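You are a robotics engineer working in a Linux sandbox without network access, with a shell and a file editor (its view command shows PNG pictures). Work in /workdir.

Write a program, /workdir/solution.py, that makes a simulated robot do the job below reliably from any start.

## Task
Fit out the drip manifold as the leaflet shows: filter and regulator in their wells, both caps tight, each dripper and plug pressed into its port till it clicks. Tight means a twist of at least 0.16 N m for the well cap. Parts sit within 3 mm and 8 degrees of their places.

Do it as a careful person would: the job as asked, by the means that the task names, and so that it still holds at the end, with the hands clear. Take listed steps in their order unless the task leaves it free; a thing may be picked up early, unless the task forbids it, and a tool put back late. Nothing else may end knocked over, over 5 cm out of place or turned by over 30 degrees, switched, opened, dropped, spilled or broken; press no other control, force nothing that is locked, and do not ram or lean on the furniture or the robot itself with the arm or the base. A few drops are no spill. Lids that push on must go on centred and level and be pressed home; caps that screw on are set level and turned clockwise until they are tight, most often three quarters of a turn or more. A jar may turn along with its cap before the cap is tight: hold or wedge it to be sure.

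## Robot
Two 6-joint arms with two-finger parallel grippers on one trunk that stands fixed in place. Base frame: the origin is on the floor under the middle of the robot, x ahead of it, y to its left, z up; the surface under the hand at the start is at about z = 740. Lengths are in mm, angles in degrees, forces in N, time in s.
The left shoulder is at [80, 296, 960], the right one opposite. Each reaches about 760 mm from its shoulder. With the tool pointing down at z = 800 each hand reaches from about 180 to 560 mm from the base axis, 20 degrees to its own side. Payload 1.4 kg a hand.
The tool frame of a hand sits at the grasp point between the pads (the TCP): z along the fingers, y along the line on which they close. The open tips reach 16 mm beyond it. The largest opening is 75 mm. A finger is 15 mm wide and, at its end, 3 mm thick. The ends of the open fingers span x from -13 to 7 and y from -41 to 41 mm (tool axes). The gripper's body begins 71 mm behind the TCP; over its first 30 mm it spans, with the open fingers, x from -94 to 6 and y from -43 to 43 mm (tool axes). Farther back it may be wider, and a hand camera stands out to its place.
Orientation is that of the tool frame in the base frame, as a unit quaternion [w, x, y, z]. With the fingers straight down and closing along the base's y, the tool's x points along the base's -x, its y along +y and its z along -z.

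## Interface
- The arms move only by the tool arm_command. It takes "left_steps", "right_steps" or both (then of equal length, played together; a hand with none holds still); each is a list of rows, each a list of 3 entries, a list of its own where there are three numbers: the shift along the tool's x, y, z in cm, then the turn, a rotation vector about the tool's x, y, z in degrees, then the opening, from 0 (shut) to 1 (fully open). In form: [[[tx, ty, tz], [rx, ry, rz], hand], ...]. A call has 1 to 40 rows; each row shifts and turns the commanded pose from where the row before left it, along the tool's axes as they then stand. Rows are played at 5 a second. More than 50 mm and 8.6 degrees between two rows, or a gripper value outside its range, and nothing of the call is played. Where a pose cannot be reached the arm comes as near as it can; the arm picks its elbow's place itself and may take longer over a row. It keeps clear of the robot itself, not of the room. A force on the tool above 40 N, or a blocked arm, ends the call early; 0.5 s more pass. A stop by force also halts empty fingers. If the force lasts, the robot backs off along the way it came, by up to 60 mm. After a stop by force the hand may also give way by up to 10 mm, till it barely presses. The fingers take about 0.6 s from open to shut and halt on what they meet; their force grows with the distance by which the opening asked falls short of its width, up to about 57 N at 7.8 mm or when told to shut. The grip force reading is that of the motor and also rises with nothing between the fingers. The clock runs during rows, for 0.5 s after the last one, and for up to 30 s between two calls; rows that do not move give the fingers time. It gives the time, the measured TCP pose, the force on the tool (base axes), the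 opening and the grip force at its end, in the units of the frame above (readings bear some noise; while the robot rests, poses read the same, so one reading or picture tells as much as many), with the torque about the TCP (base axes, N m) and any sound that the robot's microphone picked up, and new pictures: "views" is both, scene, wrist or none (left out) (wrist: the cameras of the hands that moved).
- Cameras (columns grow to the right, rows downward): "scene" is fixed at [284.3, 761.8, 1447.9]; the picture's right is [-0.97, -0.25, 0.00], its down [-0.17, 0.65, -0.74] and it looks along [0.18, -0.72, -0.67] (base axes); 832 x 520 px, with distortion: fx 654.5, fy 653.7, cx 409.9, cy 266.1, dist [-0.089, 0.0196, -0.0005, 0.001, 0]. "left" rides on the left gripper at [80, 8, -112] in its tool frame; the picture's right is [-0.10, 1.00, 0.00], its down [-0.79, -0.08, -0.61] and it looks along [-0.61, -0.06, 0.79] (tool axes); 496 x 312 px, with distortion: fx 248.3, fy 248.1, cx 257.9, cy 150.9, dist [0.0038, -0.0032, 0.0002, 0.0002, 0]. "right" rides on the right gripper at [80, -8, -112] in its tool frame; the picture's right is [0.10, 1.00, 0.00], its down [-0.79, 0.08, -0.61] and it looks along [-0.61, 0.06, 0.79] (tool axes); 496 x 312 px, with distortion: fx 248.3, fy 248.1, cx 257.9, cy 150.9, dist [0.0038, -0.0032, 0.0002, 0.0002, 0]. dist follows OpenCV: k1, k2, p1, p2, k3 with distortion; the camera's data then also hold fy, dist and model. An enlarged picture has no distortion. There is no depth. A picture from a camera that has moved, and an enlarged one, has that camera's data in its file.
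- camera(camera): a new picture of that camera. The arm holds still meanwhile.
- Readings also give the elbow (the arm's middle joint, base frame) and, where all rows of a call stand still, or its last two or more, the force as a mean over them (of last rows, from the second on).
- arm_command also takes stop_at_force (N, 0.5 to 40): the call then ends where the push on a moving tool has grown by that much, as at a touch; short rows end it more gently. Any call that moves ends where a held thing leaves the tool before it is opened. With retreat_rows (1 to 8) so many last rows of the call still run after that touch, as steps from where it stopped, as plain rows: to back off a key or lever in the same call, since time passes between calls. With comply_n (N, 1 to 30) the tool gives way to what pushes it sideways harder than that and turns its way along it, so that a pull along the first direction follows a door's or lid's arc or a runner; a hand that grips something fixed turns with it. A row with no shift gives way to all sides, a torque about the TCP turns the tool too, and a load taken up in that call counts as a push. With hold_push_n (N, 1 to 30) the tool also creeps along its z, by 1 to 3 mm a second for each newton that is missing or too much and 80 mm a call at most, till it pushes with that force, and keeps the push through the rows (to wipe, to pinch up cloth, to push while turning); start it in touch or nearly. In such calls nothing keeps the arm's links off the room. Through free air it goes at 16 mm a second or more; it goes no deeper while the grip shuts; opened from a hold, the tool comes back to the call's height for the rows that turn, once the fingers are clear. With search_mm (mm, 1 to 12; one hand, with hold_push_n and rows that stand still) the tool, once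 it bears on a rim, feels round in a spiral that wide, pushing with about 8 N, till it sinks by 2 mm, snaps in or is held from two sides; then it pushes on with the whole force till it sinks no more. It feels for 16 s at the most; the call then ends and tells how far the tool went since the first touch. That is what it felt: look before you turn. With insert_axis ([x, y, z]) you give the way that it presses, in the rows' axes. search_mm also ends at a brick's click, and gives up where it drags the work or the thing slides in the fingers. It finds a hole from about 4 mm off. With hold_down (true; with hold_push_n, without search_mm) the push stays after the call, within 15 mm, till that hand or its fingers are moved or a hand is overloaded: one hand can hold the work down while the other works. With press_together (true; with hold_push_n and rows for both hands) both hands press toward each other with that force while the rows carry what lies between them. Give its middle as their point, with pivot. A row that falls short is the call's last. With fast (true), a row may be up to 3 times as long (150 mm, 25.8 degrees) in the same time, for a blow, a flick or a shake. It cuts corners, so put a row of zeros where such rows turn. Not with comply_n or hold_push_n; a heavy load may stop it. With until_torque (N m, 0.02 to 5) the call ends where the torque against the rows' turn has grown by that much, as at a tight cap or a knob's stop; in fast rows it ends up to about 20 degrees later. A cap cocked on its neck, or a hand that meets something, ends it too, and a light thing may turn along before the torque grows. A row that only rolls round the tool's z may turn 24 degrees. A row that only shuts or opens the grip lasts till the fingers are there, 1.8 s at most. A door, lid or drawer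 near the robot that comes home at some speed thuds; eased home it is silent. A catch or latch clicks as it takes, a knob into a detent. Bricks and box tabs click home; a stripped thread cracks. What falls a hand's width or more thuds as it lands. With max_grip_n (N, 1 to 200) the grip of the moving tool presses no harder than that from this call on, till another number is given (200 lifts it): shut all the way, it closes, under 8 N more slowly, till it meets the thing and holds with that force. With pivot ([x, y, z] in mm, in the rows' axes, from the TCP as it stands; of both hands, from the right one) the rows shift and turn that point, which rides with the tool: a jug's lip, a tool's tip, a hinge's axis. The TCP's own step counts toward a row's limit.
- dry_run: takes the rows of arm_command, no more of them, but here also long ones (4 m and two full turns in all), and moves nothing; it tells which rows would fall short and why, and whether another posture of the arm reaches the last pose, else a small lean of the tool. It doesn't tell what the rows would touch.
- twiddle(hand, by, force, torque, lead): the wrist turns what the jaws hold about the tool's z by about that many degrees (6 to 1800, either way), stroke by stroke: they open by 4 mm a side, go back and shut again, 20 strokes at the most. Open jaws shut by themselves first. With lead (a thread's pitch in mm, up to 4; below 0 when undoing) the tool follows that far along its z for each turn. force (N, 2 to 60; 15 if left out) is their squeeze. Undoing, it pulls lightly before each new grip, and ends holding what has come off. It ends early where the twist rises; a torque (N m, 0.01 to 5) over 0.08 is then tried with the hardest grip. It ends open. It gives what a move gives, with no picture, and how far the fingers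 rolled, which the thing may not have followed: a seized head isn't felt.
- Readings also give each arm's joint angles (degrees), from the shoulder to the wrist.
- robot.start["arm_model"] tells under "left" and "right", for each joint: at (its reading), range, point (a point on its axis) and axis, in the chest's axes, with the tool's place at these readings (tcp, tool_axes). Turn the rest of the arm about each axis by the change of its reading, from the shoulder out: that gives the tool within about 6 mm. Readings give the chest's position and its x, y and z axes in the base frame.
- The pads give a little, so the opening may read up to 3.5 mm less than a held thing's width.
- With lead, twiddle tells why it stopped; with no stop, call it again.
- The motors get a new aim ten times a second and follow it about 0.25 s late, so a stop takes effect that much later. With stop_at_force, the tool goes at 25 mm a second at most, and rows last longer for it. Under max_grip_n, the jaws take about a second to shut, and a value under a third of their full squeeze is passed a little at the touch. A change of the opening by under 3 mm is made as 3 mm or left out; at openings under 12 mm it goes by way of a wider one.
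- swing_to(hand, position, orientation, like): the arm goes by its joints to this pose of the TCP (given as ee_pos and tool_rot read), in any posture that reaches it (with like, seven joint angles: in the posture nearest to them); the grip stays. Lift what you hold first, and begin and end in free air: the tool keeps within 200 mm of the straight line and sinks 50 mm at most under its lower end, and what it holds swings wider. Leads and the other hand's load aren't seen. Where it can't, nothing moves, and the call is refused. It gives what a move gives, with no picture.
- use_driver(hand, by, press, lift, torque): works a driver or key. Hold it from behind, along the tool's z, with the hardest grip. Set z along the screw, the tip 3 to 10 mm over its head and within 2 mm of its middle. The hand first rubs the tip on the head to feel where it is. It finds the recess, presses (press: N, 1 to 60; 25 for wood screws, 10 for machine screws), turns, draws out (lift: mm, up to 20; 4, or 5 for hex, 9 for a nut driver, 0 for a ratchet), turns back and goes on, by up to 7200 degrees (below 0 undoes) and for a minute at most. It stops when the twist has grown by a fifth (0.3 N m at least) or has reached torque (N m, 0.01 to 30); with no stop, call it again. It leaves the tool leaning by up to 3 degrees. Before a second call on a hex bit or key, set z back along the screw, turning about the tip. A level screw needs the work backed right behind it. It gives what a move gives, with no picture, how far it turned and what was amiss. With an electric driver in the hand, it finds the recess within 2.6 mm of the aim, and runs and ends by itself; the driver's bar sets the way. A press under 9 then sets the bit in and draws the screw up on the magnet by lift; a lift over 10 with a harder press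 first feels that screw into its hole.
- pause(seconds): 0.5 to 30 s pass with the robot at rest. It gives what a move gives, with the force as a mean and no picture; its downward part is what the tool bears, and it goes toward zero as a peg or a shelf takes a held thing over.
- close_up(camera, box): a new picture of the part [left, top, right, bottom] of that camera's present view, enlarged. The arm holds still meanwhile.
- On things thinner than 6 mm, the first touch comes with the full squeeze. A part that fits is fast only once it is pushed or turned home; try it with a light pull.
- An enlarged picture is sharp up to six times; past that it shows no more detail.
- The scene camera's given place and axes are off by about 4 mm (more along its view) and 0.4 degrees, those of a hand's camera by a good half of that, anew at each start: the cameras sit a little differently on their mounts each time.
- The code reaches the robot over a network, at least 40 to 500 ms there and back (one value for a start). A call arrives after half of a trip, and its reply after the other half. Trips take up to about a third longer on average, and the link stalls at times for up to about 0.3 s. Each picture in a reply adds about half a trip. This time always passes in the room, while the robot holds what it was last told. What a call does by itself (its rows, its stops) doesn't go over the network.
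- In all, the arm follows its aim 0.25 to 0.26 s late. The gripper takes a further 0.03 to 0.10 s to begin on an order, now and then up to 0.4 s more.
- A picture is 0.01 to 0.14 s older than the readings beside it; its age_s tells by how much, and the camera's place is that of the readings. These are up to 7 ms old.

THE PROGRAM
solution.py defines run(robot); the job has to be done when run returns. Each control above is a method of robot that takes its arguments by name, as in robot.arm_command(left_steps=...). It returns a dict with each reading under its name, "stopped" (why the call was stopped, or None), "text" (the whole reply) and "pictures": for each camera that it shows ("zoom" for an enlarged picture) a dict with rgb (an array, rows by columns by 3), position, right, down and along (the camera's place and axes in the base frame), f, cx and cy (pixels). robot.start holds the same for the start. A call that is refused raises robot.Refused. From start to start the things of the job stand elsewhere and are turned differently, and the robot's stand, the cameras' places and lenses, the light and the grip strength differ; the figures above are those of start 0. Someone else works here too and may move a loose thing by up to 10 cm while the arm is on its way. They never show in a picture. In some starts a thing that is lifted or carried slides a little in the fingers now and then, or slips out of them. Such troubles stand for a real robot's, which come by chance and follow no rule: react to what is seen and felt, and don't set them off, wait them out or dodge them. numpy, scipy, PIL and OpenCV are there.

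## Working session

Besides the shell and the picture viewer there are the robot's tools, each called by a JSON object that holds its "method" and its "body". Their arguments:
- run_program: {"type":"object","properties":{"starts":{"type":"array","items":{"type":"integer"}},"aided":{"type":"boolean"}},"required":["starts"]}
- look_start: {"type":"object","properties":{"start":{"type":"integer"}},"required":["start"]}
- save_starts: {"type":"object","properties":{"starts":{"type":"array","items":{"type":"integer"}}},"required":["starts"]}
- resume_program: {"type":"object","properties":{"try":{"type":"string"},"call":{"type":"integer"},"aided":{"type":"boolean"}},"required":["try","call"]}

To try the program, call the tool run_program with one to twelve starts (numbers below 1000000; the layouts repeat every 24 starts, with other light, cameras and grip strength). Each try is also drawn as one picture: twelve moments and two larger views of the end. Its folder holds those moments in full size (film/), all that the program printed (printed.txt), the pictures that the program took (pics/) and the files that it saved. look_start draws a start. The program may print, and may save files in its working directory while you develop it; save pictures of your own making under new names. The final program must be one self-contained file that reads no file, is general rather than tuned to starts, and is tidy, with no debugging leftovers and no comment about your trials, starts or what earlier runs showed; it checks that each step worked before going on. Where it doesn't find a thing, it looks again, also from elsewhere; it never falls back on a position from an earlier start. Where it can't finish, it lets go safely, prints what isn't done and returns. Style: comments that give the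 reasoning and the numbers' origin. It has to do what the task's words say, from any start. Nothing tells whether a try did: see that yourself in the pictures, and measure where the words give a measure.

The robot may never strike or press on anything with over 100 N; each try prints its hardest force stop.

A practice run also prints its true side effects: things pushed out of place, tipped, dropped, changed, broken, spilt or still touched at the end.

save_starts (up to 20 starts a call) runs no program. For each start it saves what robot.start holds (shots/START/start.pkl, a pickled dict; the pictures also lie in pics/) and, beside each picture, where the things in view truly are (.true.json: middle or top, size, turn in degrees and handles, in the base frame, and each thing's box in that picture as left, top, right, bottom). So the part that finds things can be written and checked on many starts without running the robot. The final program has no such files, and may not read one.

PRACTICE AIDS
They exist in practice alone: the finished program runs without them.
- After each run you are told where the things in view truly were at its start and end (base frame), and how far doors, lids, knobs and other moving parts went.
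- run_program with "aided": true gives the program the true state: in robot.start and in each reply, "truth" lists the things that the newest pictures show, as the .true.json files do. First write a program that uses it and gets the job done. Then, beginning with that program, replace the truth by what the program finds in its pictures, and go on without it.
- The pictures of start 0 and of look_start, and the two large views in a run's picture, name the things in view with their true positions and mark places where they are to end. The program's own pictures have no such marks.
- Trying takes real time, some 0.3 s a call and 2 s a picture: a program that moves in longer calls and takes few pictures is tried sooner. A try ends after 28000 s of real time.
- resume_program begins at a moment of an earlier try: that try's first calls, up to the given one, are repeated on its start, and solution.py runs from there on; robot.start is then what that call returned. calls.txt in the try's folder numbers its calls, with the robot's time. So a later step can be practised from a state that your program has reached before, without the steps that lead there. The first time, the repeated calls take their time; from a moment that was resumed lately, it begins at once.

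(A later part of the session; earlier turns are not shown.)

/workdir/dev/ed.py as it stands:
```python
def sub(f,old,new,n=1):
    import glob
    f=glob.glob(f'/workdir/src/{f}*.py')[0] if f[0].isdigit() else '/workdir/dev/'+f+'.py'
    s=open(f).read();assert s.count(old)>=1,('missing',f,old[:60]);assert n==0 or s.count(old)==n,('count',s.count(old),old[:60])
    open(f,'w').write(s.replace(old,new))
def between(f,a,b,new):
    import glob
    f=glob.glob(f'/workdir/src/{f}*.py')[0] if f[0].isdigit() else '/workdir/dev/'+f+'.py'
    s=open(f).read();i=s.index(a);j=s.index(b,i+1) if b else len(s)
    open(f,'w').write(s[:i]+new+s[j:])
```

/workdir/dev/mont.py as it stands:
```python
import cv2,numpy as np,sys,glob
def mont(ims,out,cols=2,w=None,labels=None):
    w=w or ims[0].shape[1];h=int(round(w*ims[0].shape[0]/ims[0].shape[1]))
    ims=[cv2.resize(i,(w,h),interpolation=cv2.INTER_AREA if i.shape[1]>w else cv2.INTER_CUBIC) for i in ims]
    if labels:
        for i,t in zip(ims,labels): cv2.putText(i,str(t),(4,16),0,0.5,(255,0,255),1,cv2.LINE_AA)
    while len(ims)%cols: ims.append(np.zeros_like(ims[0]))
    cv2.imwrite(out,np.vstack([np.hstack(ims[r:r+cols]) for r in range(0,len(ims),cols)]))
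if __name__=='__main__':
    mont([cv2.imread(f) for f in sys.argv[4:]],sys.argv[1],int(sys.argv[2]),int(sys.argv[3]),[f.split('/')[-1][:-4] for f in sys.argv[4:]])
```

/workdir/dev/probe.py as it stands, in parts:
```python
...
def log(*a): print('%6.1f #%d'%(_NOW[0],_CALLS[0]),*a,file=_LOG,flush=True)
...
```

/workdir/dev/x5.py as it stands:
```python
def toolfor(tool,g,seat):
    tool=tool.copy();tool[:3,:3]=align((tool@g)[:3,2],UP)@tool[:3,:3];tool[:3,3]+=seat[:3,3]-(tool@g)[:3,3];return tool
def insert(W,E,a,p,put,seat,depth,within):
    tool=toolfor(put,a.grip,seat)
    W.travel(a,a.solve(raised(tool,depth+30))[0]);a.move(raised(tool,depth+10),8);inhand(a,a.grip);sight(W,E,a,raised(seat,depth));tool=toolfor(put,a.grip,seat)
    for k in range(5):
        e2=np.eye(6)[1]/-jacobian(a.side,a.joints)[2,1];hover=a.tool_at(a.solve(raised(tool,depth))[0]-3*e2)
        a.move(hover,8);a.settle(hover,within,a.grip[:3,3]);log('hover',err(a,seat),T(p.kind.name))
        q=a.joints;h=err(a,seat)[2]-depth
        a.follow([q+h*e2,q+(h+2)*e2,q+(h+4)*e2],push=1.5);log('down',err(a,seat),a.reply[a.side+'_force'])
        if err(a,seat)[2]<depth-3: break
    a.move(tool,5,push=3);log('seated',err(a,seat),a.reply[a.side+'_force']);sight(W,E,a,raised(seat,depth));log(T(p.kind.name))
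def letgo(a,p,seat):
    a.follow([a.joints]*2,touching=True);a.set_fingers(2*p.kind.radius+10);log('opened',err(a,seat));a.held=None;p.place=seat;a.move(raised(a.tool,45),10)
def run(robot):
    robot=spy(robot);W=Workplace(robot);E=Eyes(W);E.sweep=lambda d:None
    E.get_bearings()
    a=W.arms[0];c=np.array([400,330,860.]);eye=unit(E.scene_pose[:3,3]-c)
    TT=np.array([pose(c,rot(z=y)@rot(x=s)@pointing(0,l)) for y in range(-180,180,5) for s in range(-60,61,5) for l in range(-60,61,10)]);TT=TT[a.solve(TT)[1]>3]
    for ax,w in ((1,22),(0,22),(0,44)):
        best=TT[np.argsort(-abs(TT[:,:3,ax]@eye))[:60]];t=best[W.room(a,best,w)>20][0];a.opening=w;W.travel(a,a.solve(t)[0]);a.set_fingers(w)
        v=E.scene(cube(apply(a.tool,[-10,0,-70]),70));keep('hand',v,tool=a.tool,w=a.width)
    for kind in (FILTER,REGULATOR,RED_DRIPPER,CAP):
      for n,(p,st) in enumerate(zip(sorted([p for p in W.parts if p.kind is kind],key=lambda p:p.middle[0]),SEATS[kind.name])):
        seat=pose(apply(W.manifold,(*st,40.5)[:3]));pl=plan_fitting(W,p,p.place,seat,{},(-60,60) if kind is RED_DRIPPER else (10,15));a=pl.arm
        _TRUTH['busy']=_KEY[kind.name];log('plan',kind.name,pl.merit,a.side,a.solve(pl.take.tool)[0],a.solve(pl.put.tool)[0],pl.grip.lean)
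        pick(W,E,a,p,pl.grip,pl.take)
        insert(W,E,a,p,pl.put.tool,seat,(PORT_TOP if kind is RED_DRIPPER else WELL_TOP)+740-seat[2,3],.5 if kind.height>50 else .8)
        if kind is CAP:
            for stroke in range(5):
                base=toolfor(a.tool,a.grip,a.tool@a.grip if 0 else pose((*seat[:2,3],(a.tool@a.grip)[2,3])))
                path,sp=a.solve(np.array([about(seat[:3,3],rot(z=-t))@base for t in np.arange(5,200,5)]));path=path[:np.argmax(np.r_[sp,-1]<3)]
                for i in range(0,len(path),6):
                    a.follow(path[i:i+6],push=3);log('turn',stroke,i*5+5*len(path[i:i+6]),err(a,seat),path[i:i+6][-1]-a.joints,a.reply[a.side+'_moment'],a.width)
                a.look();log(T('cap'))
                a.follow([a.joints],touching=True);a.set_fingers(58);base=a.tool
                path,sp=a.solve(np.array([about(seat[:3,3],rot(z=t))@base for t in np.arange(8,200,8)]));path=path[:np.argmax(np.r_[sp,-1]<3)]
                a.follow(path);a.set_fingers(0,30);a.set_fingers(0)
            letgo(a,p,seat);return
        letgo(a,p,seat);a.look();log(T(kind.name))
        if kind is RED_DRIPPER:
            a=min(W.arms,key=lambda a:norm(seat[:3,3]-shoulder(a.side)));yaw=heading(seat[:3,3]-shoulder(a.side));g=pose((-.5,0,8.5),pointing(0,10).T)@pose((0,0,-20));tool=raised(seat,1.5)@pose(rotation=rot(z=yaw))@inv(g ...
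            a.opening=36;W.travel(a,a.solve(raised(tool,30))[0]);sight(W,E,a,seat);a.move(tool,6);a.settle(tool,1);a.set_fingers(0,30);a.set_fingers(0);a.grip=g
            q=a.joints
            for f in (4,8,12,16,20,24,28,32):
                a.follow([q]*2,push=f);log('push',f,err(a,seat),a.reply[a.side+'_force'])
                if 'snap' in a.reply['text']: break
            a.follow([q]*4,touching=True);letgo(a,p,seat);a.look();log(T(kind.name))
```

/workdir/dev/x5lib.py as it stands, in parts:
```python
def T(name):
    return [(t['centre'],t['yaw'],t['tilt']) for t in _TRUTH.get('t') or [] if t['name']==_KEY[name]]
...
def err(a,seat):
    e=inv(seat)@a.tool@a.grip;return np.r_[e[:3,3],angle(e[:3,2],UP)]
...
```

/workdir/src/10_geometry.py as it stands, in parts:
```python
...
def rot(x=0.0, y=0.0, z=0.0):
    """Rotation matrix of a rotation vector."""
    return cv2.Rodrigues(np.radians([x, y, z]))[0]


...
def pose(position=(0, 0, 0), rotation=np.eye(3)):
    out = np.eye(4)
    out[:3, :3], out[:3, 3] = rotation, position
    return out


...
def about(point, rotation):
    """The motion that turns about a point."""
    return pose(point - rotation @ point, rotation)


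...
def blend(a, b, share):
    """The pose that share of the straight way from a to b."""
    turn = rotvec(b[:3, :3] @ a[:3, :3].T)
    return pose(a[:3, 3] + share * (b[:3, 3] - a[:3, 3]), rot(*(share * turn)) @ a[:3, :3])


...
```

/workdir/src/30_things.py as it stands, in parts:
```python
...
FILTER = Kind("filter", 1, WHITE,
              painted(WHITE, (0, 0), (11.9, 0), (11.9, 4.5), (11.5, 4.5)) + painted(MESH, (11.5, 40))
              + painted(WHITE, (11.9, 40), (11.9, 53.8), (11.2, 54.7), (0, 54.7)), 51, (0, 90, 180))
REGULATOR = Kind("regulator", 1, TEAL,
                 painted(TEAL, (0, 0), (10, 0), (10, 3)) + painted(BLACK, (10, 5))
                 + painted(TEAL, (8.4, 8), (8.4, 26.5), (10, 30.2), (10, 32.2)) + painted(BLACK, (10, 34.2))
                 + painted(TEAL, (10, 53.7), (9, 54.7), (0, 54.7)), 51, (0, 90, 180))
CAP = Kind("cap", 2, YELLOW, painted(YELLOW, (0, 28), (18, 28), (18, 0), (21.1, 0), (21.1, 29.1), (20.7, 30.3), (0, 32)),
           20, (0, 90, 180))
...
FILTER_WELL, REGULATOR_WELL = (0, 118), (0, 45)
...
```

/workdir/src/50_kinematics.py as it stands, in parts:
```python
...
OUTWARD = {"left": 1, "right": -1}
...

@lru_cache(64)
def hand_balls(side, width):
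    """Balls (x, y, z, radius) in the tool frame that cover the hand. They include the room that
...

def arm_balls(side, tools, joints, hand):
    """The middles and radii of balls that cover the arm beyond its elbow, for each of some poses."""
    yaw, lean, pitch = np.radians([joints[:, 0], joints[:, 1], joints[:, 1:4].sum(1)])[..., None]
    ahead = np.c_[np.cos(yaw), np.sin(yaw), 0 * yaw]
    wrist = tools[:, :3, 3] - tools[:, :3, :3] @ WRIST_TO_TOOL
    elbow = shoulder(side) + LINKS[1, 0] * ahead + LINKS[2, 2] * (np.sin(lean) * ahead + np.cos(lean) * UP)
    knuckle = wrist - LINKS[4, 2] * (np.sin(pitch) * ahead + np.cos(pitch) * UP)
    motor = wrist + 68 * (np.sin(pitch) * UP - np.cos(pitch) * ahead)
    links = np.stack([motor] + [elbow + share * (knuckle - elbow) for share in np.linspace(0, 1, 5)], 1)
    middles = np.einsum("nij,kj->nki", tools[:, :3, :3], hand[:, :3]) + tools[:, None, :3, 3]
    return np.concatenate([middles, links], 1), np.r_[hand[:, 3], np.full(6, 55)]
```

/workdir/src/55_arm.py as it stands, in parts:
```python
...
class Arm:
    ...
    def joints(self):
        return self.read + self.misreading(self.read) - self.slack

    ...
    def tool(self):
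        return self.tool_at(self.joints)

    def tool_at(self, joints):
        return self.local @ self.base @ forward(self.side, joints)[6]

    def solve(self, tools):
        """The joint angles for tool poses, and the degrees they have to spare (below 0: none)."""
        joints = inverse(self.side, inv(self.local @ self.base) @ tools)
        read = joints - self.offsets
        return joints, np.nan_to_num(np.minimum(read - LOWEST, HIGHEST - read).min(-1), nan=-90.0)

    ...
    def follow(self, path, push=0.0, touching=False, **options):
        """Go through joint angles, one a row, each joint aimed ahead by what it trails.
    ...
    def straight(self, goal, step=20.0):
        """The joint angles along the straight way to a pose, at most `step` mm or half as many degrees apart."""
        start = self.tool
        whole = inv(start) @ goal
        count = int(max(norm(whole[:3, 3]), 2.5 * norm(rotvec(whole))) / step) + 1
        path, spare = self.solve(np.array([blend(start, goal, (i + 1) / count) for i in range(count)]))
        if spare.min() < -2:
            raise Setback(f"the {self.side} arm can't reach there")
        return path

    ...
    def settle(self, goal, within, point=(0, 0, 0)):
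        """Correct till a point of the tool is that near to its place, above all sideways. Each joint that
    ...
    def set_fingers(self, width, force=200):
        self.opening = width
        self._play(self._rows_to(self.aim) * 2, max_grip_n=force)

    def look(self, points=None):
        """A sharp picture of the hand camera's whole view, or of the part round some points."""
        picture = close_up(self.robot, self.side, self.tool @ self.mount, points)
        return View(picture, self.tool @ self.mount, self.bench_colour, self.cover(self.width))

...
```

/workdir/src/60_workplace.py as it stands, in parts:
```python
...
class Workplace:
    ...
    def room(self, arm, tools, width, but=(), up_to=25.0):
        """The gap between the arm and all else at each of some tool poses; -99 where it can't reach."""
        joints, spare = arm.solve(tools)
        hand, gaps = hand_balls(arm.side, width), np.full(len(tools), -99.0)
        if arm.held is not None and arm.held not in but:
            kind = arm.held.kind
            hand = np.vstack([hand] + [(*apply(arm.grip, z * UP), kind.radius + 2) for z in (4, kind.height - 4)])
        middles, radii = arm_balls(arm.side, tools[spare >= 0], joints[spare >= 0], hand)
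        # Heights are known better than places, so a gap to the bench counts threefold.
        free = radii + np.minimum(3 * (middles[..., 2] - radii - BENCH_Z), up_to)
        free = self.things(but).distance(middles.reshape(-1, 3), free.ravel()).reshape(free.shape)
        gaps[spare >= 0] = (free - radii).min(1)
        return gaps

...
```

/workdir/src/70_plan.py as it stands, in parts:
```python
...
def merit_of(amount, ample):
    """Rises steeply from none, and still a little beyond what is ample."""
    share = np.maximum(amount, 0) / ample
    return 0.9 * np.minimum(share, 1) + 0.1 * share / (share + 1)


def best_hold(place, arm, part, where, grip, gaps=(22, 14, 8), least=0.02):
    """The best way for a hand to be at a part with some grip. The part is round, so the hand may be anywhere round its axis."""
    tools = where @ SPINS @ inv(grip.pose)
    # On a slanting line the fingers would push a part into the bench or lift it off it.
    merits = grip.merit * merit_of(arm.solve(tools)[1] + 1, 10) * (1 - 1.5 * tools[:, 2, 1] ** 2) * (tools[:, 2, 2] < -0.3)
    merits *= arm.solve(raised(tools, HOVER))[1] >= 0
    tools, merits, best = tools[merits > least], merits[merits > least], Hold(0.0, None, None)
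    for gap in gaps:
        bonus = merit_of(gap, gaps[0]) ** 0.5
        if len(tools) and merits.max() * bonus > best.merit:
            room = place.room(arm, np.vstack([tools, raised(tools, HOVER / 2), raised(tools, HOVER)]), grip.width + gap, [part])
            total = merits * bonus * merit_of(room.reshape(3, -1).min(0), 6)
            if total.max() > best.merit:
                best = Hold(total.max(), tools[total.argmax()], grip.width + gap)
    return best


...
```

```bash
cd /workdir && cat dev/common.py dev/lay.py dev/ed.py dev/build.py; ls runs; ls runs/016*/ | head -80
```

```text
import pickle,json,glob,sys,time,os
for _f in sorted(glob.glob('/workdir/src/[0-9]*.py')): exec(compile(open(_f).read(),_f,'exec'))
from mont import mont
np.set_printoptions(precision=2,suppress=True,linewidth=170)
def things(s):
    T={}
    for c in ('scene','left','right'):
        for t in json.load(open(f'/workdir/shots/{s%24}/pics/000_{c}.true.json'))['things']: T[(t['name'],tuple(t['centre']))]=t
    return list(T.values())
def trueM(s):
    b=[t for t in things(s) if t['name']=='dripper block'][0]
    return pose(np.array(b['centre'])-[0,0,9],rot(z=b['yaw']+90))@pose([-10,280,0])
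def draw(v,B,s=1,gap=1.5,im=None,col=(0,255,0)):
    if im is None: im=cv2.resize(np.clip(v.rgb[:,:,::-1]*[118,135,145],0,255).astype(np.uint8),None,fx=s,fy=s,interpolation=cv2.INTER_CUBIC).copy()
    if B.pieces:
      X,_=B.edges(v.eye,gap)
      for u in v.project(X):
        if abs(u).max()<3000: cv2.circle(im,tuple((((u+.5)*s-.5)*16).astype(int)),9,col,-1,cv2.LINE_AA,4)
    return im
def undist(d):
    d=dict(d);K=np.array([[d['f'],0,d['cx']],[0,d['fy'],d['cy']],[0,0,1]]);K2=K.copy();K2[1,1]=d['f']
    d['rgb']=cv2.undistort(d['rgb'],K,np.array(d.pop('dist')),None,K2);return d
KIND={'red':RED_DRIPPER,'gre':GREEN_DRIPPER,'blu':BLUE_DRIPPER,'bla':PLUG,'mes':FILTER,'pre':REGULATOR,'wel':CAP}
def _unplain(x):
    if isinstance(x,dict): return {k:_unplain(v) for k,v in x.items()}
    if isinstance(x,tuple) and isinstance(x[0],str) and x[0]=='Freedom':
        f=Freedom.__new__(Freedom);f.__dict__=x[1];return f
    if isinstance(x,tuple) and isinstance(x[0],str) and x[0]=='Body':
        B=Body()
        for n,d,pl in x[1]:
            if n=='Hull': s=Hull(d['c'],d['p'])
            else: s=globals()[n].__new__(globals()[n]);s.__dict__=d
            B.pieces.append((s,pl))
        return B
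    return x
def kept(run,tag=None):
    f=open(f'{run}/views.pkl','rb')
    while True:
        try:d=pickle.load(f)
        except EOFError:return
        if tag in(None,d['tag']): d['run']=run;yield _unplain(d)
def view_of(d):
    return View(dict(d,rgb=cv2.imdecode(d['pic'],1)),d['place'],d['bench'],d['cover'])
BYNAME={k.name:k for k in KINDS}
from common import *
class R: pass
SEATS={'filter':[(*FILTER_WELL,25)],'regulator':[(*REGULATOR_WELL,25)],'cap':[(*FILTER_WELL,54),(*REGULATOR_WELL,54)],
'red dripper':[NEAR_PORTS[0],FAR_PORTS[2]],'green dripper':[FAR_PORTS[0],NEAR_PORTS[3]],'blue dripper':[NEAR_PORTS[1],FAR_PORTS[3]],'plug':[FAR_PORTS[1],NEAR_PORTS[2]]}
LF=[(205,70),(227,39),(201,-114),(181,-44),(249,108),(231,-69),(234,78),(273,24),(208,98),(222,-50),(184,62),(231,122),(226,-111),(265,-114),(254,120),(184,82),(268,-109),(212,-98),(225,-112),(241,83),(232,-45),(251,23),(242,47),(239,-72)]
def layout(s):
    r=R();r.start=pickle.load(open(f'/workdir/shots/{s}/start.pkl','rb'));W=Workplace(r);W.manifold=trueM(s)
    W.block=W.manifold@pose((10,-280,0));W.leaflet=W.manifold@pose((*LF[s],0))
    for t in things(s):
        k=KIND.get(t['name'][:3])
        if k: W.parts.append(Part(k,k.resting(np.r_[t['centre'][:2],740],t['yaw']+180*(k is PLUG),min(k.tilts,key=lambda x:abs(x-t['tilt'])))))
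    return W
def desc(p):
    if p.arm is None: return '-'
    L=lambda T:np.degrees(np.arctan2(-T[2,0],-T[2,2]))
    return '%.2f%s(%.0f/%.0f t%.2f p%.2f)'%(p.merit,p.arm.side[0],L(p.take.tool),L(p.put.tool),p.take.merit,p.put.merit)
if __name__=='__main__':
  for s in map(int,sys.argv[1:]):
    W=layout(s);t0=time.time();o=[]
    for k in KINDS:
        for p,st in zip([p for p in W.parts if p.kind is k],SEATS[k.name]):
            seat=W.manifold@pose((*st,39.4)[:3]);pl=plan_fitting(W,p,p.place,seat,{});o.append(k.name[:3]+' '+desc(pl));p.place=seat
    print(s,'%.0fs'%(time.time()-t0),' '.join(o))
def sub(f,old,new,n=1):
    import glob
    f=glob.glob(f'/workdir/src/{f}*.py')[0] if f[0].isdigit() else '/workdir/dev/'+f+'.py'
    s=open(f).read();assert s.count(old)>=1,('missing',f,old[:60]);assert n==0 or s.count(old)==n,('count',s.count(old),old[:60])
    open(f,'w').write(s.replace(old,new))
def between(f,a,b,new):
    import glob
    f=glob.glob(f'/workdir/src/{f}*.py')[0] if f[0].isdigit() else '/workdir/dev/'+f+'.py'
    s=open(f).read();i=s.index(a);j=s.index(b,i+1) if b else len(s)
    open(f,'w').write(s[:i]+new+s[j:])
import sys,glob
s=''.join(open(f).read() for f in sorted(glob.glob('/workdir/src/[0-9]*.py')))
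for f in sys.argv[1:]: s+='\n'+open('/workdir/dev/'+f+'.py').read()
open('/workdir/solution.py','w').write(s.rstrip()+'\n')
compile(s,'solution.py','exec');print(len(s.splitlines()),'lines')
003_start4
004_start0
005_start0
006_start0
006_start12
006_start5
007_start0
008_start0
008_start12
009_start0
010_start0
011_start0
011_start17
011_start4
011_start8
012_start13
012_start17
012_start21
012_start4
012_start8
013_start13
013_start21
013_start8
014_start0
015_start0
016_start0
calls.txt
film
film.png
log.txt
o001_rest_filter_0.84.jpg
o002_rest_plug_0.28.jpg
o003_rest_plug_0.35.jpg
o004_rest_plug_0.62.jpg
o005_rest_regulator_0.74.jpg
o006_rest_red_dripper_0.89.jpg
o007_rest_red_dripper_0.93.jpg
o008_rest_green_dripper_0.90.jpg
o009_rest_green_dripper_0.90.jpg
o010_rest_blue_dripper_0.88.jpg
o011_rest_blue_dripper_0.84.jpg
o012_rest_cap_0.92.jpg
o013_rest_cap_0.93.jpg
o014_rest_plug_0.25.jpg
o015_rest_plug_0.34.jpg
o016_rest_plug_0.36.jpg
o017_rest_plug_0.27.jpg
o018_rest_plug_0.40.jpg
o019_man_0.75.jpg
o020_man_0.78.jpg
o021_man_0.83.jpg
o022_man_0.76.jpg
o023_man_0.79.jpg
o024_man_0.80.jpg
o025_man_0.79.jpg
o026_man_0.83.jpg
o027_man_0.81.jpg
o028_man_0.79.jpg
o029_man_0.79.jpg
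o030_man_0.88.jpg
o031_rest_filter_0.83.jpg
pics
printed.txt
solution.py
views.pkl
```

View /workdir/start0/pics/000_scene.png

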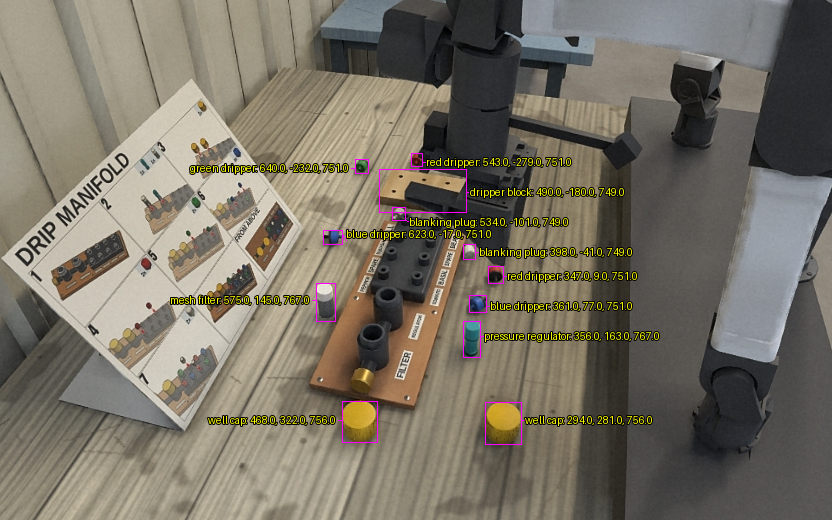

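```bash
cd /workdir && export OMP_NUM_THREADS=1 OPENBLAS_NUM_THREADS=1 && cat > /tmp/e.py <<'EOF'
import sys;sys.path.insert(0,'/workdir/dev')
from ed import *
between('50','@lru_cache(64)\ndef hand_balls','def arm_balls','''# A finger's outline from the side: z, the x of its slanting edge (the other is at 7) and its thickness.
FINGER_OUTLINE = [(15, -3.5, 3), (10, -8, 4), (5, -12.5, 5), (0, -17, 6), (-7, -23, 8), (-15, -30, 10),
                  (-23, -37.5, 12), (-32, -46, 15), (-41, -56, 19), (-49, -72, 22), (-55, -92, 24), (-65, -92, 24)]


@lru_cache(64)
def hand_balls(side, width):
    """Balls (x, y, z, radius) in the tool frame that cover the hand. They include the room that
    each piece needs, which grows from the fingertips back because the wrist's angle is unsure."""
    balls = [(x, sign * (width / 2 + y), z, (15 - z) / 25) for z, edge, thick in FINGER_OUTLINE
             for x in np.linspace(edge, 7, 2 - int(edge / 12)) for y in (0, thick) for sign in (1, -1)]
    balls += [(x, y, -80, 15) for x in np.linspace(-83, -3, 6) for y in np.linspace(-33, 33, 5)]
    balls += [(-80, 0, -100, 20)] + [(-43, 0, z, 38) for z in (-115, -140, -166)]
    return np.array(balls + [(x, 8 * OUTWARD[side], -121, 13) for x in (15, 40, 62)] + [(86, 8 * OUTWARD[side], -120, 24)])


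''')
sub('55','''        path, spare = self.solve(np.array([blend(start, goal, (i + 1) / count) for i in range(count)]))
        if spare.min() < -2:''','''        path = self.solve(np.array([blend(start, goal, (i + 1) / count) for i in range(count)]))[0]
        if np.isnan(path).any():''')
sub('70','''    merits = grip.merit * merit_of(arm.solve(tools)[1] + 1, 10) * (1 - 1.5 * tools[:, 2, 1] ** 2) * (tools[:, 2, 2] < -0.3)
''','''    joints, spare = arm.solve(tools)
    merits = grip.merit * merit_of(spare + 1, 10) * (1 - 1.5 * tools[:, 2, 1] ** 2) * (tools[:, 2, 2] < -0.3)
    merits *= merit_of(np.nan_to_num(joints[:, 2]), 55)
''')
between('x5','    a=W.arms[0];c=','    for kind in (FILTER','')
EOF
python /tmp/e.py && python dev/build.py x0 probe x5lib x5
```

```text
1457 lines
```

{"method": "run_program", "body": {"starts": [0], "aided": true}}

```text
start 0: the program crashed; ended at 322 s after 178 calls; force stops 0; side effects: none; picture: runs/017_start0/film.png
truly, at the start (base frame, mm): mesh filter middle [575.0, 145.0, 767.0], turned -97.0 degrees; pressure regulator middle [356.0, 163.0, 767.0], turned 32.0 degrees; well cap middle [468.0, 322.0, 756.0], turned -89.0 degrees; well cap middle [294.0, 281.0, 756.0], turned -178.0 degrees; red dripper middle [347.0, 9.0, 751.0], turned -76.0 degrees; blue dripper middle [361.0, 77.0, 751.0], turned 53.0 degrees; blanking plug middle [398.0, -41.0, 749.0], turned -164.0 degrees; green dripper middle [349.0, -55.0, 751.0], turned 92.0 degrees; green dripper middle [640.0, -232.0, 751.0], turned 83.0 degrees; blanking plug middle [534.0, -101.0, 749.0], turned 73.0 degrees; red dripper middle [543.0, -279.0, 751.0], turned 90.0 degrees; blue dripper middle [623.0, -17.0, 751.0], turned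 -165.0 degrees; dripper block middle [490.0, -180.0, 749.0], turned -90.0 degrees
truly, at the end (base frame, mm): mesh filter middle [480.0, 218.0, 793.0], turned -89.0 degrees; pressure regulator middle [479.0, 145.0, 793.0], turned 103.0 degrees; well cap middle [468.0, 322.0, 756.0], turned -89.0 degrees; well cap middle [294.0, 281.0, 756.0], turned -178.0 degrees; red dripper middle [454.0, 80.0, 796.0], turned 163.0 degrees; blue dripper middle [361.0, 77.0, 751.0], turned 53.0 degrees; blanking plug middle [398.0, -41.0, 749.0], turned -164.0 degrees; green dripper middle [349.0, -55.0, 751.0], turned 92.0 degrees; green dripper middle [640.0, -232.0, 751.0], turned 83.0 degrees; blanking plug middle [534.0, -101.0, 749.0], turned 73.0 degrees; red dripper middle [506.0, -8.0, 797.0], turned -78.0 degrees; blue dripper middle [623.0, -17.0, 751.0], turned -165.0 degrees; dripper block middle [490.0, -180.0, 749.0], turned -90.0 degrees; leaflet middle [778.0, 176.0, 873.0], turned -90.0 degrees
Traceback (most recent call last):
  File "solution.py", line 1452, in run
    a.opening=36;W.travel(a,a.solve(raised(tool,30))[0]);sight(W,E,a,seat);a.move(tool,6);a.settle(tool,1);a.set_fingers(0,30);a.set_fingers(0);a.grip=g
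                 ~~~~~~~~^^^^^^^^^^^^^^^^^^^^^^^^^^^^^^^
  File "solution.py", line 1003, in travel
    count = int(max(abs(goal - start).max(), 2 * arch) / 5) + 2
            ~~~^^^^^^^^^^^^^^^^^^^^^^^^^^^^^^^^^^^^^^^^^^^^
ValueError: cannot convert float NaN to integer
```

```bash
cd /workdir && sed -n '/plan filter/,$p' runs/017_start0/log.txt | cut -c1-200
```

```text
 109.8 #53 plan filter 0.3446724119074744 left [-16.21  69.08  38.58  57.3   -1.27   3.56] [-10.45  37.29  90.63  37.3   -0.04  -0.44] 15
 119.2 #55 rest filter q 0.88 at [570.3 144.3 766.5] yaw -174 tilt 0.1 | TRUE err [-4.7 -0.7 -0.5] yaw -97.0 tilt 0 o029
 123.4 #57 at pick [ 1.2  -0.02  2.63] [-0.11  0.54  0.2 ]
 123.4 #57 settled [ 1.2  -0.02  2.63]
 126.6 #59 width 22.7 56.0
 128.6 #61 inhand q 0.78 moved [-0.78  0.12 -0.85] [ 0.03  0.3  -0.01] vs plan [-1.82  0.12 -3.54] o030
 134.1 #64 inhand q 0.70 moved [ 0.24  0.2  -0.29] [ 0.    0.06 -0.  ] vs plan [ 0.24  0.07 -0.29] o031
 134.1 #65 sight True q 0.75 [-0.07  0.34  0.79] [-0.02 -0.24 -0.08] o032
 137.1 #67 hover [ 1.06 -0.54 43.51  0.29] [([481.0, 217.0, 835.0], -88.0, 0)]
 138.6 #68 down [-0.69  0.26 34.27  0.74] [-5.5, 1.6, -0.1]
 141.0 #69 seated [ 0.8  -0.04  4.63  0.27] [3.1, -1.0, 11.9]
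 141.0 #70 sight True q 0.77 [-1.33 -0.19 -0.78] [-0.06  0.19  0.06] o033
 141.0 #70 [([479.0, 218.0, 796.0], -87.0, 0)]
 143.8 #72 opened [-0.4   3.89  4.19  0.72]
 145.8 #74 [([480.0, 218.0, 793.0], -89.0, 0)]
 145.8 #74 plan regulator 0.7164538011489356 left [-23.03  23.65 119.23  31.38 -14.52  67.25] [-19.58  41.45  82.82  41.    -0.24   0.38] 15
 150.6 #76 rest regulator q 0.72 at [351.3 163.3 767.2] yaw 59 tilt 0.3 | TRUE err [-4.7  0.3  0.2] yaw 32.0 tilt 0 o034
 154.6 #78 at pick [-0.18  0.62 -0.11] [0.12 0.24 0.19]
 154.6 #78 settled [-0.18  0.62 -0.11]
 157.7 #80 width 18.5 56.7
 159.5 #82 inhand q 0.70 moved [-0.57 -0.03 -0.57] [ 0.41 -0.11 -0.11] vs plan [-0.95 -0.03 -0.75] o035
 165.2 #85 inhand q 0.59 moved [ 0.06 -0.05 -0.  ] [ 0.44  0.06 -0.11] vs plan [ 0.06 -0.02 -0.  ] o036
 165.2 #86 sight True q 0.79 [-0.76 -0.06 -0.37] [ 0.03 -0.02  0.02] o037
 170.5 #90 hover [ 1.07 -0.56 42.96  0.58] [([480.0, 145.0, 837.0], 102.0, 1)]
 172.2 #91 down [-0.03 -0.4  34.05  0.22] [1.3, -0.5, 2.4]
 174.6 #92 seated [0.04 0.05 0.22 0.29] [1.5, -1.4, 6.1]
 174.6 #93 sight True q 0.82 [-0.03  0.24  0.42] [-0.07 -0.09  0.05] o038
 174.6 #93 [([480.0, 145.0, 794.0], 103.0, 0)]
 177.3 #95 opened [0.92 1.11 0.9  0.22]
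 179.4 #97 [([479.0, 145.0, 793.0], 103.0, 0)]
 179.4 #97 plan red dripper 0.43497788993611247 right [ 38.5   38.69 109.07  15.64  31.25 -60.39] [  61.4    66.26   67.2    34.58  -54.25 -104.54] -55
 195.1 #100 rest red dripper q 0.80 at [340.3  10.8 751.5] yaw -76 tilt 90.1 | TRUE err [-6.7  1.8  0.5] yaw -76.0 tilt 90 o039
 199.3 #102 at pick [-1.92 -3.51 -0.76] [ 0.34 -0.22 -0.51]
 200.3 #103 settled [-0.09 -0.38  1.41]
 203.5 #105 width 20.9 54.4
 205.4 #107 inhand q 0.49 moved [ 0.31  0.3  -0.52] [-0.6   0.28 -0.83] vs plan [ 0.72  0.3  -1.97] o040
 212.5 #110 inhand q 0.62 moved [ 0.51  0.21 -0.71] [-0.52  0.14 -0.72] vs plan [ 0.51 -0.09 -0.71] o041
 212.5 #111 sight True q 0.79 [ 1.61  0.75 -0.01] [ 0.03 -0.04 -0.04] o042
 221.4 #118 hover [ 0.29  0.44 12.41  0.97] [([454.0, 80.0, 807.0], 162.0, 1), ([543.0, -279.0, 751.0], 90.0, 90)]
 223.0 #119 down [-0.38 -0.06  7.3   1.64] [0.7, -0.7, 2.9]
 225.3 #121 hover [ 0.65  0.41 11.63  1.25] [([454.0, 79.0, 807.0], 161.0, 2), ([543.0, -279.0, 751.0], 90.0, 90)]
 226.9 #122 down [0.05 0.4  3.91 1.66] [-0.8, -5.3, 2.6]
 228.1 #123 seated [-0.06  0.1   0.19  0.32] [-0.8, -1.9, 4.9]
 228.1 #124 sight True q 0.83 [ 0.02 -0.45  0.54] [-0.04 -0.06 -0.04] o043
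 228.1 #124 [([454.0, 80.0, 797.0], 161.0, 1), ([543.0, -279.0, 751.0], 90.0, 90)]
 230.9 #126 opened [0.64 0.18 2.1  0.73]
 232.9 #128 [([454.0, 80.0, 797.0], 161.0, 0), ([543.0, -279.0, 751.0], 90.0, 90)]
 251.4 #132 sight True q 0.84 [-0.19 -0.41 -0.23] [-0.03 -0.13 -0.11] o044
 262.8 #140 push 4 [-1.79 -0.24  0.77  0.27] [8.0, -2.9, 2.6]
 264.2 #141 push 8 [-2.05 -0.09 -0.3   0.12] [-4.8, 3.8, 10.0]
 265.6 #142 push 12 [-2.06 -0.09 -0.3   0.12] [2.0, -0.3, 6.6]
 266.9 #143 push 16 [-2.1   0.03 -0.29  0.13] [3.2, -0.9, 9.6]
 268.1 #144 push 20 [-2.1   0.02 -0.29  0.13] [3.9, -0.6, 15.6]
 269.5 #145    < arm_command  ['heard: snap']
 269.5 #145 push 24 [-2.67  0.36 -1.85  0.15] [3.9, -0.8, 19.5]
 273.8 #148 opened [-4.08 -0.31  0.39  0.25]
 275.7 #150 [([454.0, 80.0, 796.0], 163.0, 0), ([543.0, -279.0, 751.0], 90.0, 90)]
 275.7 #150 plan red dripper 0.3520507885295266 right [ 12.03  67.27  53.09  69.29 -39.01 105.36] [14.97 64.73 65.93 43.1  49.71 97.95] -50
 288.2 #153 rest red dripper q 0.87 at [ 536.2 -279.8  750.3] yaw 90 tilt 90.2 | TRUE err [-6.8 -0.8 -0.7] yaw 90.0 tilt 90 o045
 292.3 #155 at pick [ 0.04 -0.5   0.49] [ 0.04 -0.1   0.04]
 292.3 #155 settled [ 0.04 -0.5   0.49]
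 295.5 #157 width 20.7 55.4
 297.5 #159 inhand q 0.72 moved [ 0.25  0.35 -1.29] [-0.18 -0.04 -0.22] vs plan [-0.39  0.35 -2.79] o046
 304.0 #162 inhand q 0.51 moved [0.29 0.23 0.05] [0.11 1.78 0.18] vs plan [ 0.29 -0.12  0.05] o047
 304.0 #163 sight True q 0.73 [-0.2   0.42 -0.26] [-0.1  -0.21 -0.08] o048
 314.0 #171 hover [ 0.76  0.21 11.64  0.5 ] [([454.0, 80.0, 796.0], 163.0, 0), ([506.0, -9.0, 808.0], -79.0, 2)]
 315.6 #172 down [-0.54  0.06  5.69  0.33] [-3.4, -0.5, 2.8]
 317.1 #173 seated [-1.12  0.29 -1.05  0.33] [-6.7, 0.1, 4.0]
 317.1 #174 sight True q 0.79 [0.73 0.06 1.47] [ 0.08 -0.19  0.01] o049
 317.1 #174 [([454.0, 80.0, 796.0], 163.0, 0), ([506.0, -8.0, 797.0], -79.0, 2)]
 319.6 #176 opened [1.76 1.33 3.55 0.68]
 321.6 #178 [([454.0, 80.0, 796.0], 163.0, 0), ([506.0, -8.0, 797.0], -78.0, 0)]
```

```bash
cd /workdir && sed -i 's/for kind in (FILTER,REGULATOR,RED_DRIPPER,CAP):/for kind in (FILTER,REGULATOR,CAP):/' dev/x5.py && python dev/build.py x0 probe x5lib x5
```

```text
1457 lines
```

{"method": "run_program", "body": {"starts": [0], "aided": true}}

```text
start 0: the program ran to its end; ended at 400 s after 228 calls; force stops 0; side effects: none; picture: runs/018_start0/film.png
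truly, at the start (base frame, mm): mesh filter middle [575.0, 145.0, 767.0], turned -97.0 degrees; pressure regulator middle [356.0, 163.0, 767.0], turned 32.0 degrees; well cap middle [468.0, 322.0, 756.0], turned -89.0 degrees; well cap middle [294.0, 281.0, 756.0], turned -178.0 degrees; red dripper middle [347.0, 9.0, 751.0], turned -76.0 degrees; blue dripper middle [361.0, 77.0, 751.0], turned 53.0 degrees; blanking plug middle [398.0, -41.0, 749.0], turned -164.0 degrees; green dripper middle [349.0, -55.0, 751.0], turned 92.0 degrees; green dripper middle [640.0, -232.0, 751.0], turned 83.0 degrees; blanking plug middle [534.0, -101.0, 749.0], turned 73.0 degrees; red dripper middle [543.0, -279.0, 751.0], turned 90.0 degrees; blue dripper middle [623.0, -17.0, 751.0], turned -165.0 degrees; dripper block middle [490.0, -180.0, 749.0], turned -90.0 degrees
truly, at the end (base frame, mm): mesh filter middle [480.0, 218.0, 793.0], turned -89.0 degrees; pressure regulator middle [479.0, 145.0, 793.0], turned 103.0 degrees; well cap middle [468.0, 322.0, 756.0], turned -89.0 degrees; well cap middle [480.0, 218.0, 818.0], turned 145.0 degrees; red dripper middle [347.0, 9.0, 751.0], turned -76.0 degrees; blue dripper middle [361.0, 77.0, 751.0], turned 53.0 degrees; blanking plug middle [398.0, -41.0, 749.0], turned -164.0 degrees; green dripper middle [349.0, -55.0, 751.0], turned 92.0 degrees; green dripper middle [640.0, -232.0, 751.0], turned 83.0 degrees; blanking plug middle [534.0, -101.0, 749.0], turned 73.0 degrees; red dripper middle [543.0, -279.0, 751.0], turned 90.0 degrees; leaflet middle [778.0, 176.0, 873.0], turned -90.0 degrees; dripper block middle [490.0, -180.0, 749.0], turned -90.0 degrees
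```

```bash
cd /workdir && sed -n '/plan cap/,$p' runs/018_start0/log.txt | cut -c1-200
```

```text
 188.8 #106 plan cap 0.7921509236120435 left [ -2.74  15.89 141.81  22.   -15.47  86.76] [-10.52  37.98  90.16  37.39  -0.11  -0.38] 15
 193.9 #108 rest cap q 0.92 at [289.9 281.1 757.1] yaw 61 tilt 0.3 | TRUE err [-4.1  0.1  1.1] yaw -178.0 tilt 0 o041
 197.8 #110 at pick [-0.01  0.35 -0.09] [ 0.28 -0.25 -0.19]
 197.8 #110 settled [-0.01  0.35 -0.09]
 201.1 #112 width 40.5 55.4
 202.9 #114 inhand q 0.79 moved [-0.08  0.07 -0.46] [-0.14 -0.23  0.04] vs plan [ 0.08  0.07 -0.96] o042
 209.6 #116    CHANGED mesh filter (480.0, 218.0, 793.0, -89.0, 0)
 209.6 #117 inhand q 0.91 moved [ 0.1   0.03 -0.08] [-0.11  0.21  0.03] vs plan [ 0.1  -0.03 -0.08] o043
 209.6 #118 sight True q 0.71 [-0.72  0.15 -0.66] [-0.11 -0.12 -0.01] o044
 213.8 #121 hover [ 1.05  0.09 14.42  0.84] [([468.0, 322.0, 756.0], -89.0, 0), ([480.0, 218.0, 825.0], -97.0, 0)]
 215.4 #122 down [0.24 0.17 8.89 0.45] [-0.7, -2.1, 3.6]
 227.2 #133 hover [ 0.77 -0.4  10.4   0.48] [([468.0, 322.0, 756.0], -89.0, 0), ([480.0, 218.0, 819.0], -102.0, 0)]
 228.9 #134 down [-0.17  0.    8.82  0.54] [-8.2, 2.8, -2.2]
 241.1 #145 hover [ 0.95 -0.16 11.32  1.18] [([468.0, 322.0, 756.0], -89.0, 0), ([480.0, 218.0, 819.0], -100.0, 0)]
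 242.7 #146 down [0.23 0.   9.32 0.93] [-5.3, 2.7, 1.6]
 254.7 #157 hover [ 0.73 -0.05 11.76  0.19] [([468.0, 322.0, 756.0], -89.0, 0), ([480.0, 218.0, 819.0], -102.0, 0)]
 256.5 #158 down [0.03 0.17 9.56 1.01] [-8.8, 0.2, -4.6]
 259.0 #160 hover [ 0.64 -0.26 12.19  0.7 ] [([468.0, 322.0, 756.0], -89.0, 0), ([480.0, 218.0, 819.0], -100.0, 0)]
 260.8 #161 down [-0.    0.16  9.41  0.29] [-6.6, 0.7, -2.6]
 262.0 #162 seated [0.13 0.44 8.85 0.19] [-6.5, -1.2, 2.1]
 262.0 #163 sight True q 0.75 [-0.09 -0.44  0.99] [-0.09  0.04 -0.06] o045
 262.0 #163 [([468.0, 322.0, 756.0], -89.0, 0), ([480.0, 218.0, 819.0], -100.0, 0)]
 264.5 #164 turn 0 30 [-0.2  -0.19 10.43  0.49] [ 0.1  -0.33  0.74 -0.79 -0.3   0.66] [0.09, 0.26, 0.1] 40.5
 267.1 #165 turn 0 60 [-0.27  0.16 10.02  0.71] [ 0.18 -0.45  0.84 -0.82 -0.5   0.62] [0.25, 0.22, 0.13] 40.5
 269.8 #166 turn 0 90 [-0.51  0.17  9.94  0.61] [ 0.06 -0.51  0.91 -1.03 -0.16 -0.14] [0.19, -0.59, 0.1] 40.5
 272.2 #167 turn 0 115 [-1.04 -0.15 10.07  0.74] [-0.   -0.54  0.97 -1.09  0.13  0.29] [-0.19, -0.38, 0.09] 40.5
 272.2 #168 [([468.0, 322.0, 756.0], -89.0, 0), ([480.0, 218.0, 818.0], 146.0, 0)]
 287.2 #174 turn 1 30 [-5.6   0.66 30.95  1.21] [-0.06 -0.37 -0.57 -0.37  0.13  0.69] [0.06, 0.05, 0.09] 0.0
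 289.4 #175 turn 1 60 [-4.67 -1.25 30.86  1.13] [ 0.04 -0.44 -0.48 -0.14  0.34  0.87] [0.08, 0.07, 0.08] 0.0
 291.7 #176 turn 1 90 [-7.61  1.4  30.89  1.85] [-0.13 -0.51 -0.31 -0.98  0.17  0.52] [0.09, -0.06, 0.06] 0.0
 293.9 #177 turn 1 120 [-9.    0.08 30.78  2.1 ] [ 0.08 -0.51 -0.36 -1.08  0.13  0.77] [0.06, -0.06, 0.06] 0.0
 296.1 #178 turn 1 150 [-9.9   0.84 30.92  2.28] [-0.03 -0.44 -0.5  -1.13  0.27  0.75] [0.05, -0.09, 0.06] 0.0
 298.2 #179 turn 1 180 [-11.09   2.99  31.07   2.46] [-0.02 -0.27 -0.84 -1.12 -0.2   0.86] [-0.07, -0.05, 0.04] 0.0
 299.4 #180 turn 1 190 [-11.62   3.46  31.02   2.59] [ 0.01 -0.27 -0.9  -1.22 -0.35  0.7 ] [-0.02, -0.05, 0.05] 0.0
 299.4 #181 [([468.0, 322.0, 756.0], -89.0, 0), ([480.0, 218.0, 818.0], 145.0, 0)]
 314.6 #187 turn 2 30 [ 3.51 -0.24 30.81  1.23] [-0.37 -0.08 -0.9   1.83  0.59  0.79] [0.03, 0.03, 0.04] 0.0
 316.8 #188 turn 2 60 [ 0.58 -1.78 30.67  0.9 ] [-0.15 -0.15 -0.8   1.26  0.65  0.76] [0.05, 0.05, 0.06] 0.0
 319.1 #189 turn 2 90 [-1.88 -4.14 30.2   1.05] [ 0.11 -0.23 -0.75  0.88  0.91  0.63] [-0.02, -0.08, 0.11] 0.0
 321.3 #190 turn 2 120 [-7.02 -1.42 30.89  1.49] [ 0.07 -0.16 -0.63 -0.44  0.47  0.79] [0.0, -0.1, 0.08] 0.0
 323.3 #191 turn 2 150 [-8.75 -1.48 30.62  1.85] [ 0.19 -0.22 -0.63 -0.71  0.38  0.95] [0.06, -0.04, 0.06] 0.0
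 325.4 #192 turn 2 180 [-9.85  0.84 30.6   2.06] [ 0.05 -0.17 -0.79 -0.9   0.18  0.78] [-0.1, 0.0, 0.09] 0.0
 326.9 #193 turn 2 195 [-10.63   1.47  30.94   2.04] [ 0.    0.09 -1.2  -0.7   0.21  0.96] [-0.1, 0.02, 0.06] 0.0
 326.9 #194 [([468.0, 322.0, 756.0], -89.0, 0), ([480.0, 218.0, 818.0], 145.0, 0)]
 342.1 #200 turn 3 30 [ 3.96 -0.17 30.93  1.13] [-0.28 -0.11 -0.71  1.7   0.34  0.77] [0.05, 0.06, 0.05] 0.0
 344.4 #201 turn 3 60 [ 0.62 -2.46 30.8   0.82] [-0.06 -0.37 -0.28  0.72  0.65  0.73] [0.06, 0.04, 0.06] 0.0
 346.6 #202 turn 3 90 [-2.87 -4.3  30.31  1.13] [ 0.2  -0.47 -0.18  0.05  0.82  0.59] [0.06, -0.09, 0.09] 0.0
 348.8 #203 turn 3 120 [-6.77 -3.09 30.73  1.74] [ 0.24 -0.5   0.02 -0.99  0.59  0.67] [0.04, -0.08, 0.08] 0.0
 351.1 #204 turn 3 150 [-9.05 -2.83 30.68  2.01] [ 0.19 -0.22 -0.52 -0.89  0.81  0.76] [0.07, -0.05, 0.09] 0.0
 353.3 #205 turn 3 180 [-10.4    0.19  30.81   2.33] [ 0.13 -0.34 -0.36 -1.45  0.23  0.69] [-0.05, -0.04, 0.06] 0.0
 354.7 #206 turn 3 195 [-11.39   0.72  30.97   2.25] [ 0.07  0.03 -1.   -1.07  0.32  0.85] [-0.06, -0.05, 0.05] 0.0
 354.7 #207 [([468.0, 322.0, 756.0], -89.0, 0), ([480.0, 218.0, 818.0], 145.0, 0)]
 370.1 #213 turn 4 30 [ 5.16 -1.28 30.7   1.27] [-0.24 -0.34 -0.33  1.6   0.47  0.92] [0.05, 0.02, 0.11] 0.0
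 372.3 #214 turn 4 60 [ 3.42 -4.27 30.73  1.43] [-0.01 -0.25 -0.52  1.64  0.89  0.85] [0.03, 0.01, 0.1] 0.0
 374.6 #215 turn 4 90 [ 0.12 -4.14 30.29  1.08] [ 0.05 -0.36 -0.38  0.88  0.95  0.61] [-0.02, -0.08, 0.08] 0.0
 376.8 #216 turn 4 120 [-4.22 -3.94 30.72  1.28] [ 0.17 -0.31 -0.29 -0.14  0.89  0.52] [0.05, -0.08, 0.08] 0.0
 378.9 #217 turn 4 150 [-6.38 -3.67 30.87  1.63] [ 0.15 -0.21 -0.45 -0.4   1.    0.73] [0.06, -0.06, 0.08] 0.0
 381.1 #218 turn 4 180 [-8.1  -1.12 30.83  1.8 ] [ 0.09 -0.23 -0.47 -0.83  0.57  0.75] [-0.08, -0.04, 0.08] 0.0
 382.5 #219 turn 4 195 [-9.1  -0.29 30.96  1.78] [ 0.04  0.04 -0.92 -0.7   0.53  0.51] [-0.06, -0.04, 0.09] 0.0
 382.5 #220 [([468.0, 322.0, 756.0], -89.0, 0), ([480.0, 218.0, 818.0], 144.0, 0)]
 397.9 #227 opened [29.17  0.63 33.87  5.54]
```

```bash
cd /workdir && cat > /tmp/e.py <<'EOF'
import sys;sys.path.insert(0,'/workdir/dev')
from ed import *
between('x5','        if kind is CAP:','            letgo(a,p,seat);return','''        if kind is CAP:
            big=0
            for stroke in range(7):
                base=toolfor(a.tool,a.grip,pose((*seat[:2,3],(a.tool@a.grip)[2,3])))
                path,sp=a.solve(np.array([about(seat[:3,3],rot(z=-t))@base for t in np.arange(1,200,1)]));path=path[:np.argmax(np.r_[sp,-1]<3)]
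                i=0
                while i<len(path)-1:
                    i=min(i+(1 if big else 5),len(path)-1)
                    try:a.follow(path[i:i+1],push=3)
                    except Setback: return
                    mz=a.reply[a.side+'_moment'][2];big=mz>.22
                    log('turn',stroke,i,err(a,seat),path[i]-a.joints,a.reply[a.side+'_moment'],T('cap')[-1])
                    if mz>2.5 or 'crack' in a.reply['text']: 
                        a.follow([a.joints],touching=True);letgo(a,p,seat);a.look();log(T('cap'));return
                a.follow([a.joints],touching=True);a.set_fingers(62)
                path,sp=a.solve(np.array([about(seat[:3,3],rot(z=t))@a.tool_at(path[-1]) for t in np.arange(8,200,8)]));path=path[:np.argmax(np.r_[sp,-1]<3)]
                for i in range(0,len(path),4): a.follow(path[i:i+4]);log('back',err(a,seat))
                a.settle(a.tool_at(path[-1]),1.2);a.set_fingers(0,30);a.set_fingers(0)
''')
sub('x5',"if err(a,seat)[2]<depth-3: break","if err(a,seat)[2]<depth-3 or p.kind is CAP: break")
sub('x5lib',"[(*FILTER_WELL,54),(*REGULATOR_WELL,54)]","[(*FILTER_WELL,63),(*REGULATOR_WELL,63)]")
sub('x5',"(FILTER,REGULATOR,CAP)","(FILTER,CAP)")
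EOF
python /tmp/e.py && python dev/build.py x0 probe x5lib x5
```

```text
1465 lines
```

{"method": "run_program", "body": {"starts": [0], "aided": true}}

```text
start 0: the program ran to its end; ended at 616 s after 458 calls; force stops 0; side effects: none; picture: runs/019_start0/film.png
truly, at the start (base frame, mm): mesh filter middle [575.0, 145.0, 767.0], turned -97.0 degrees; pressure regulator middle [356.0, 163.0, 767.0], turned 32.0 degrees; well cap middle [468.0, 322.0, 756.0], turned -89.0 degrees; well cap middle [294.0, 281.0, 756.0], turned -178.0 degrees; red dripper middle [347.0, 9.0, 751.0], turned -76.0 degrees; blue dripper middle [361.0, 77.0, 751.0], turned 53.0 degrees; blanking plug middle [398.0, -41.0, 749.0], turned -164.0 degrees; green dripper middle [349.0, -55.0, 751.0], turned 92.0 degrees; green dripper middle [640.0, -232.0, 751.0], turned 83.0 degrees; blanking plug middle [534.0, -101.0, 749.0], turned 73.0 degrees; red dripper middle [543.0, -279.0, 751.0], turned 90.0 degrees; blue dripper middle [623.0, -17.0, 751.0], turned -165.0 degrees; dripper block middle [490.0, -180.0, 749.0], turned -90.0 degrees
truly, at the end (base frame, mm): mesh filter middle [480.0, 218.0, 793.0], turned -89.0 degrees; pressure regulator middle [356.0, 163.0, 767.0], turned 32.0 degrees; well cap middle [468.0, 322.0, 756.0], turned -89.0 degrees; well cap middle [480.0, 218.0, 810.0], turned -98.0 degrees; red dripper middle [347.0, 9.0, 751.0], turned -76.0 degrees; blue dripper middle [361.0, 77.0, 751.0], turned 53.0 degrees; blanking plug middle [398.0, -41.0, 749.0], turned -164.0 degrees; green dripper middle [349.0, -55.0, 751.0], turned 92.0 degrees; green dripper middle [640.0, -232.0, 751.0], turned 83.0 degrees; blanking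 plug middle [534.0, -101.0, 749.0], turned 73.0 degrees; red dripper middle [543.0, -279.0, 751.0], turned 90.0 degrees; blue dripper middle [623.0, -17.0, 751.0], turned -165.0 degrees; leaflet middle [778.0, 176.0, 873.0], turned -90.0 degrees; dripper block middle [490.0, -180.0, 749.0], turned -90.0 degrees
```

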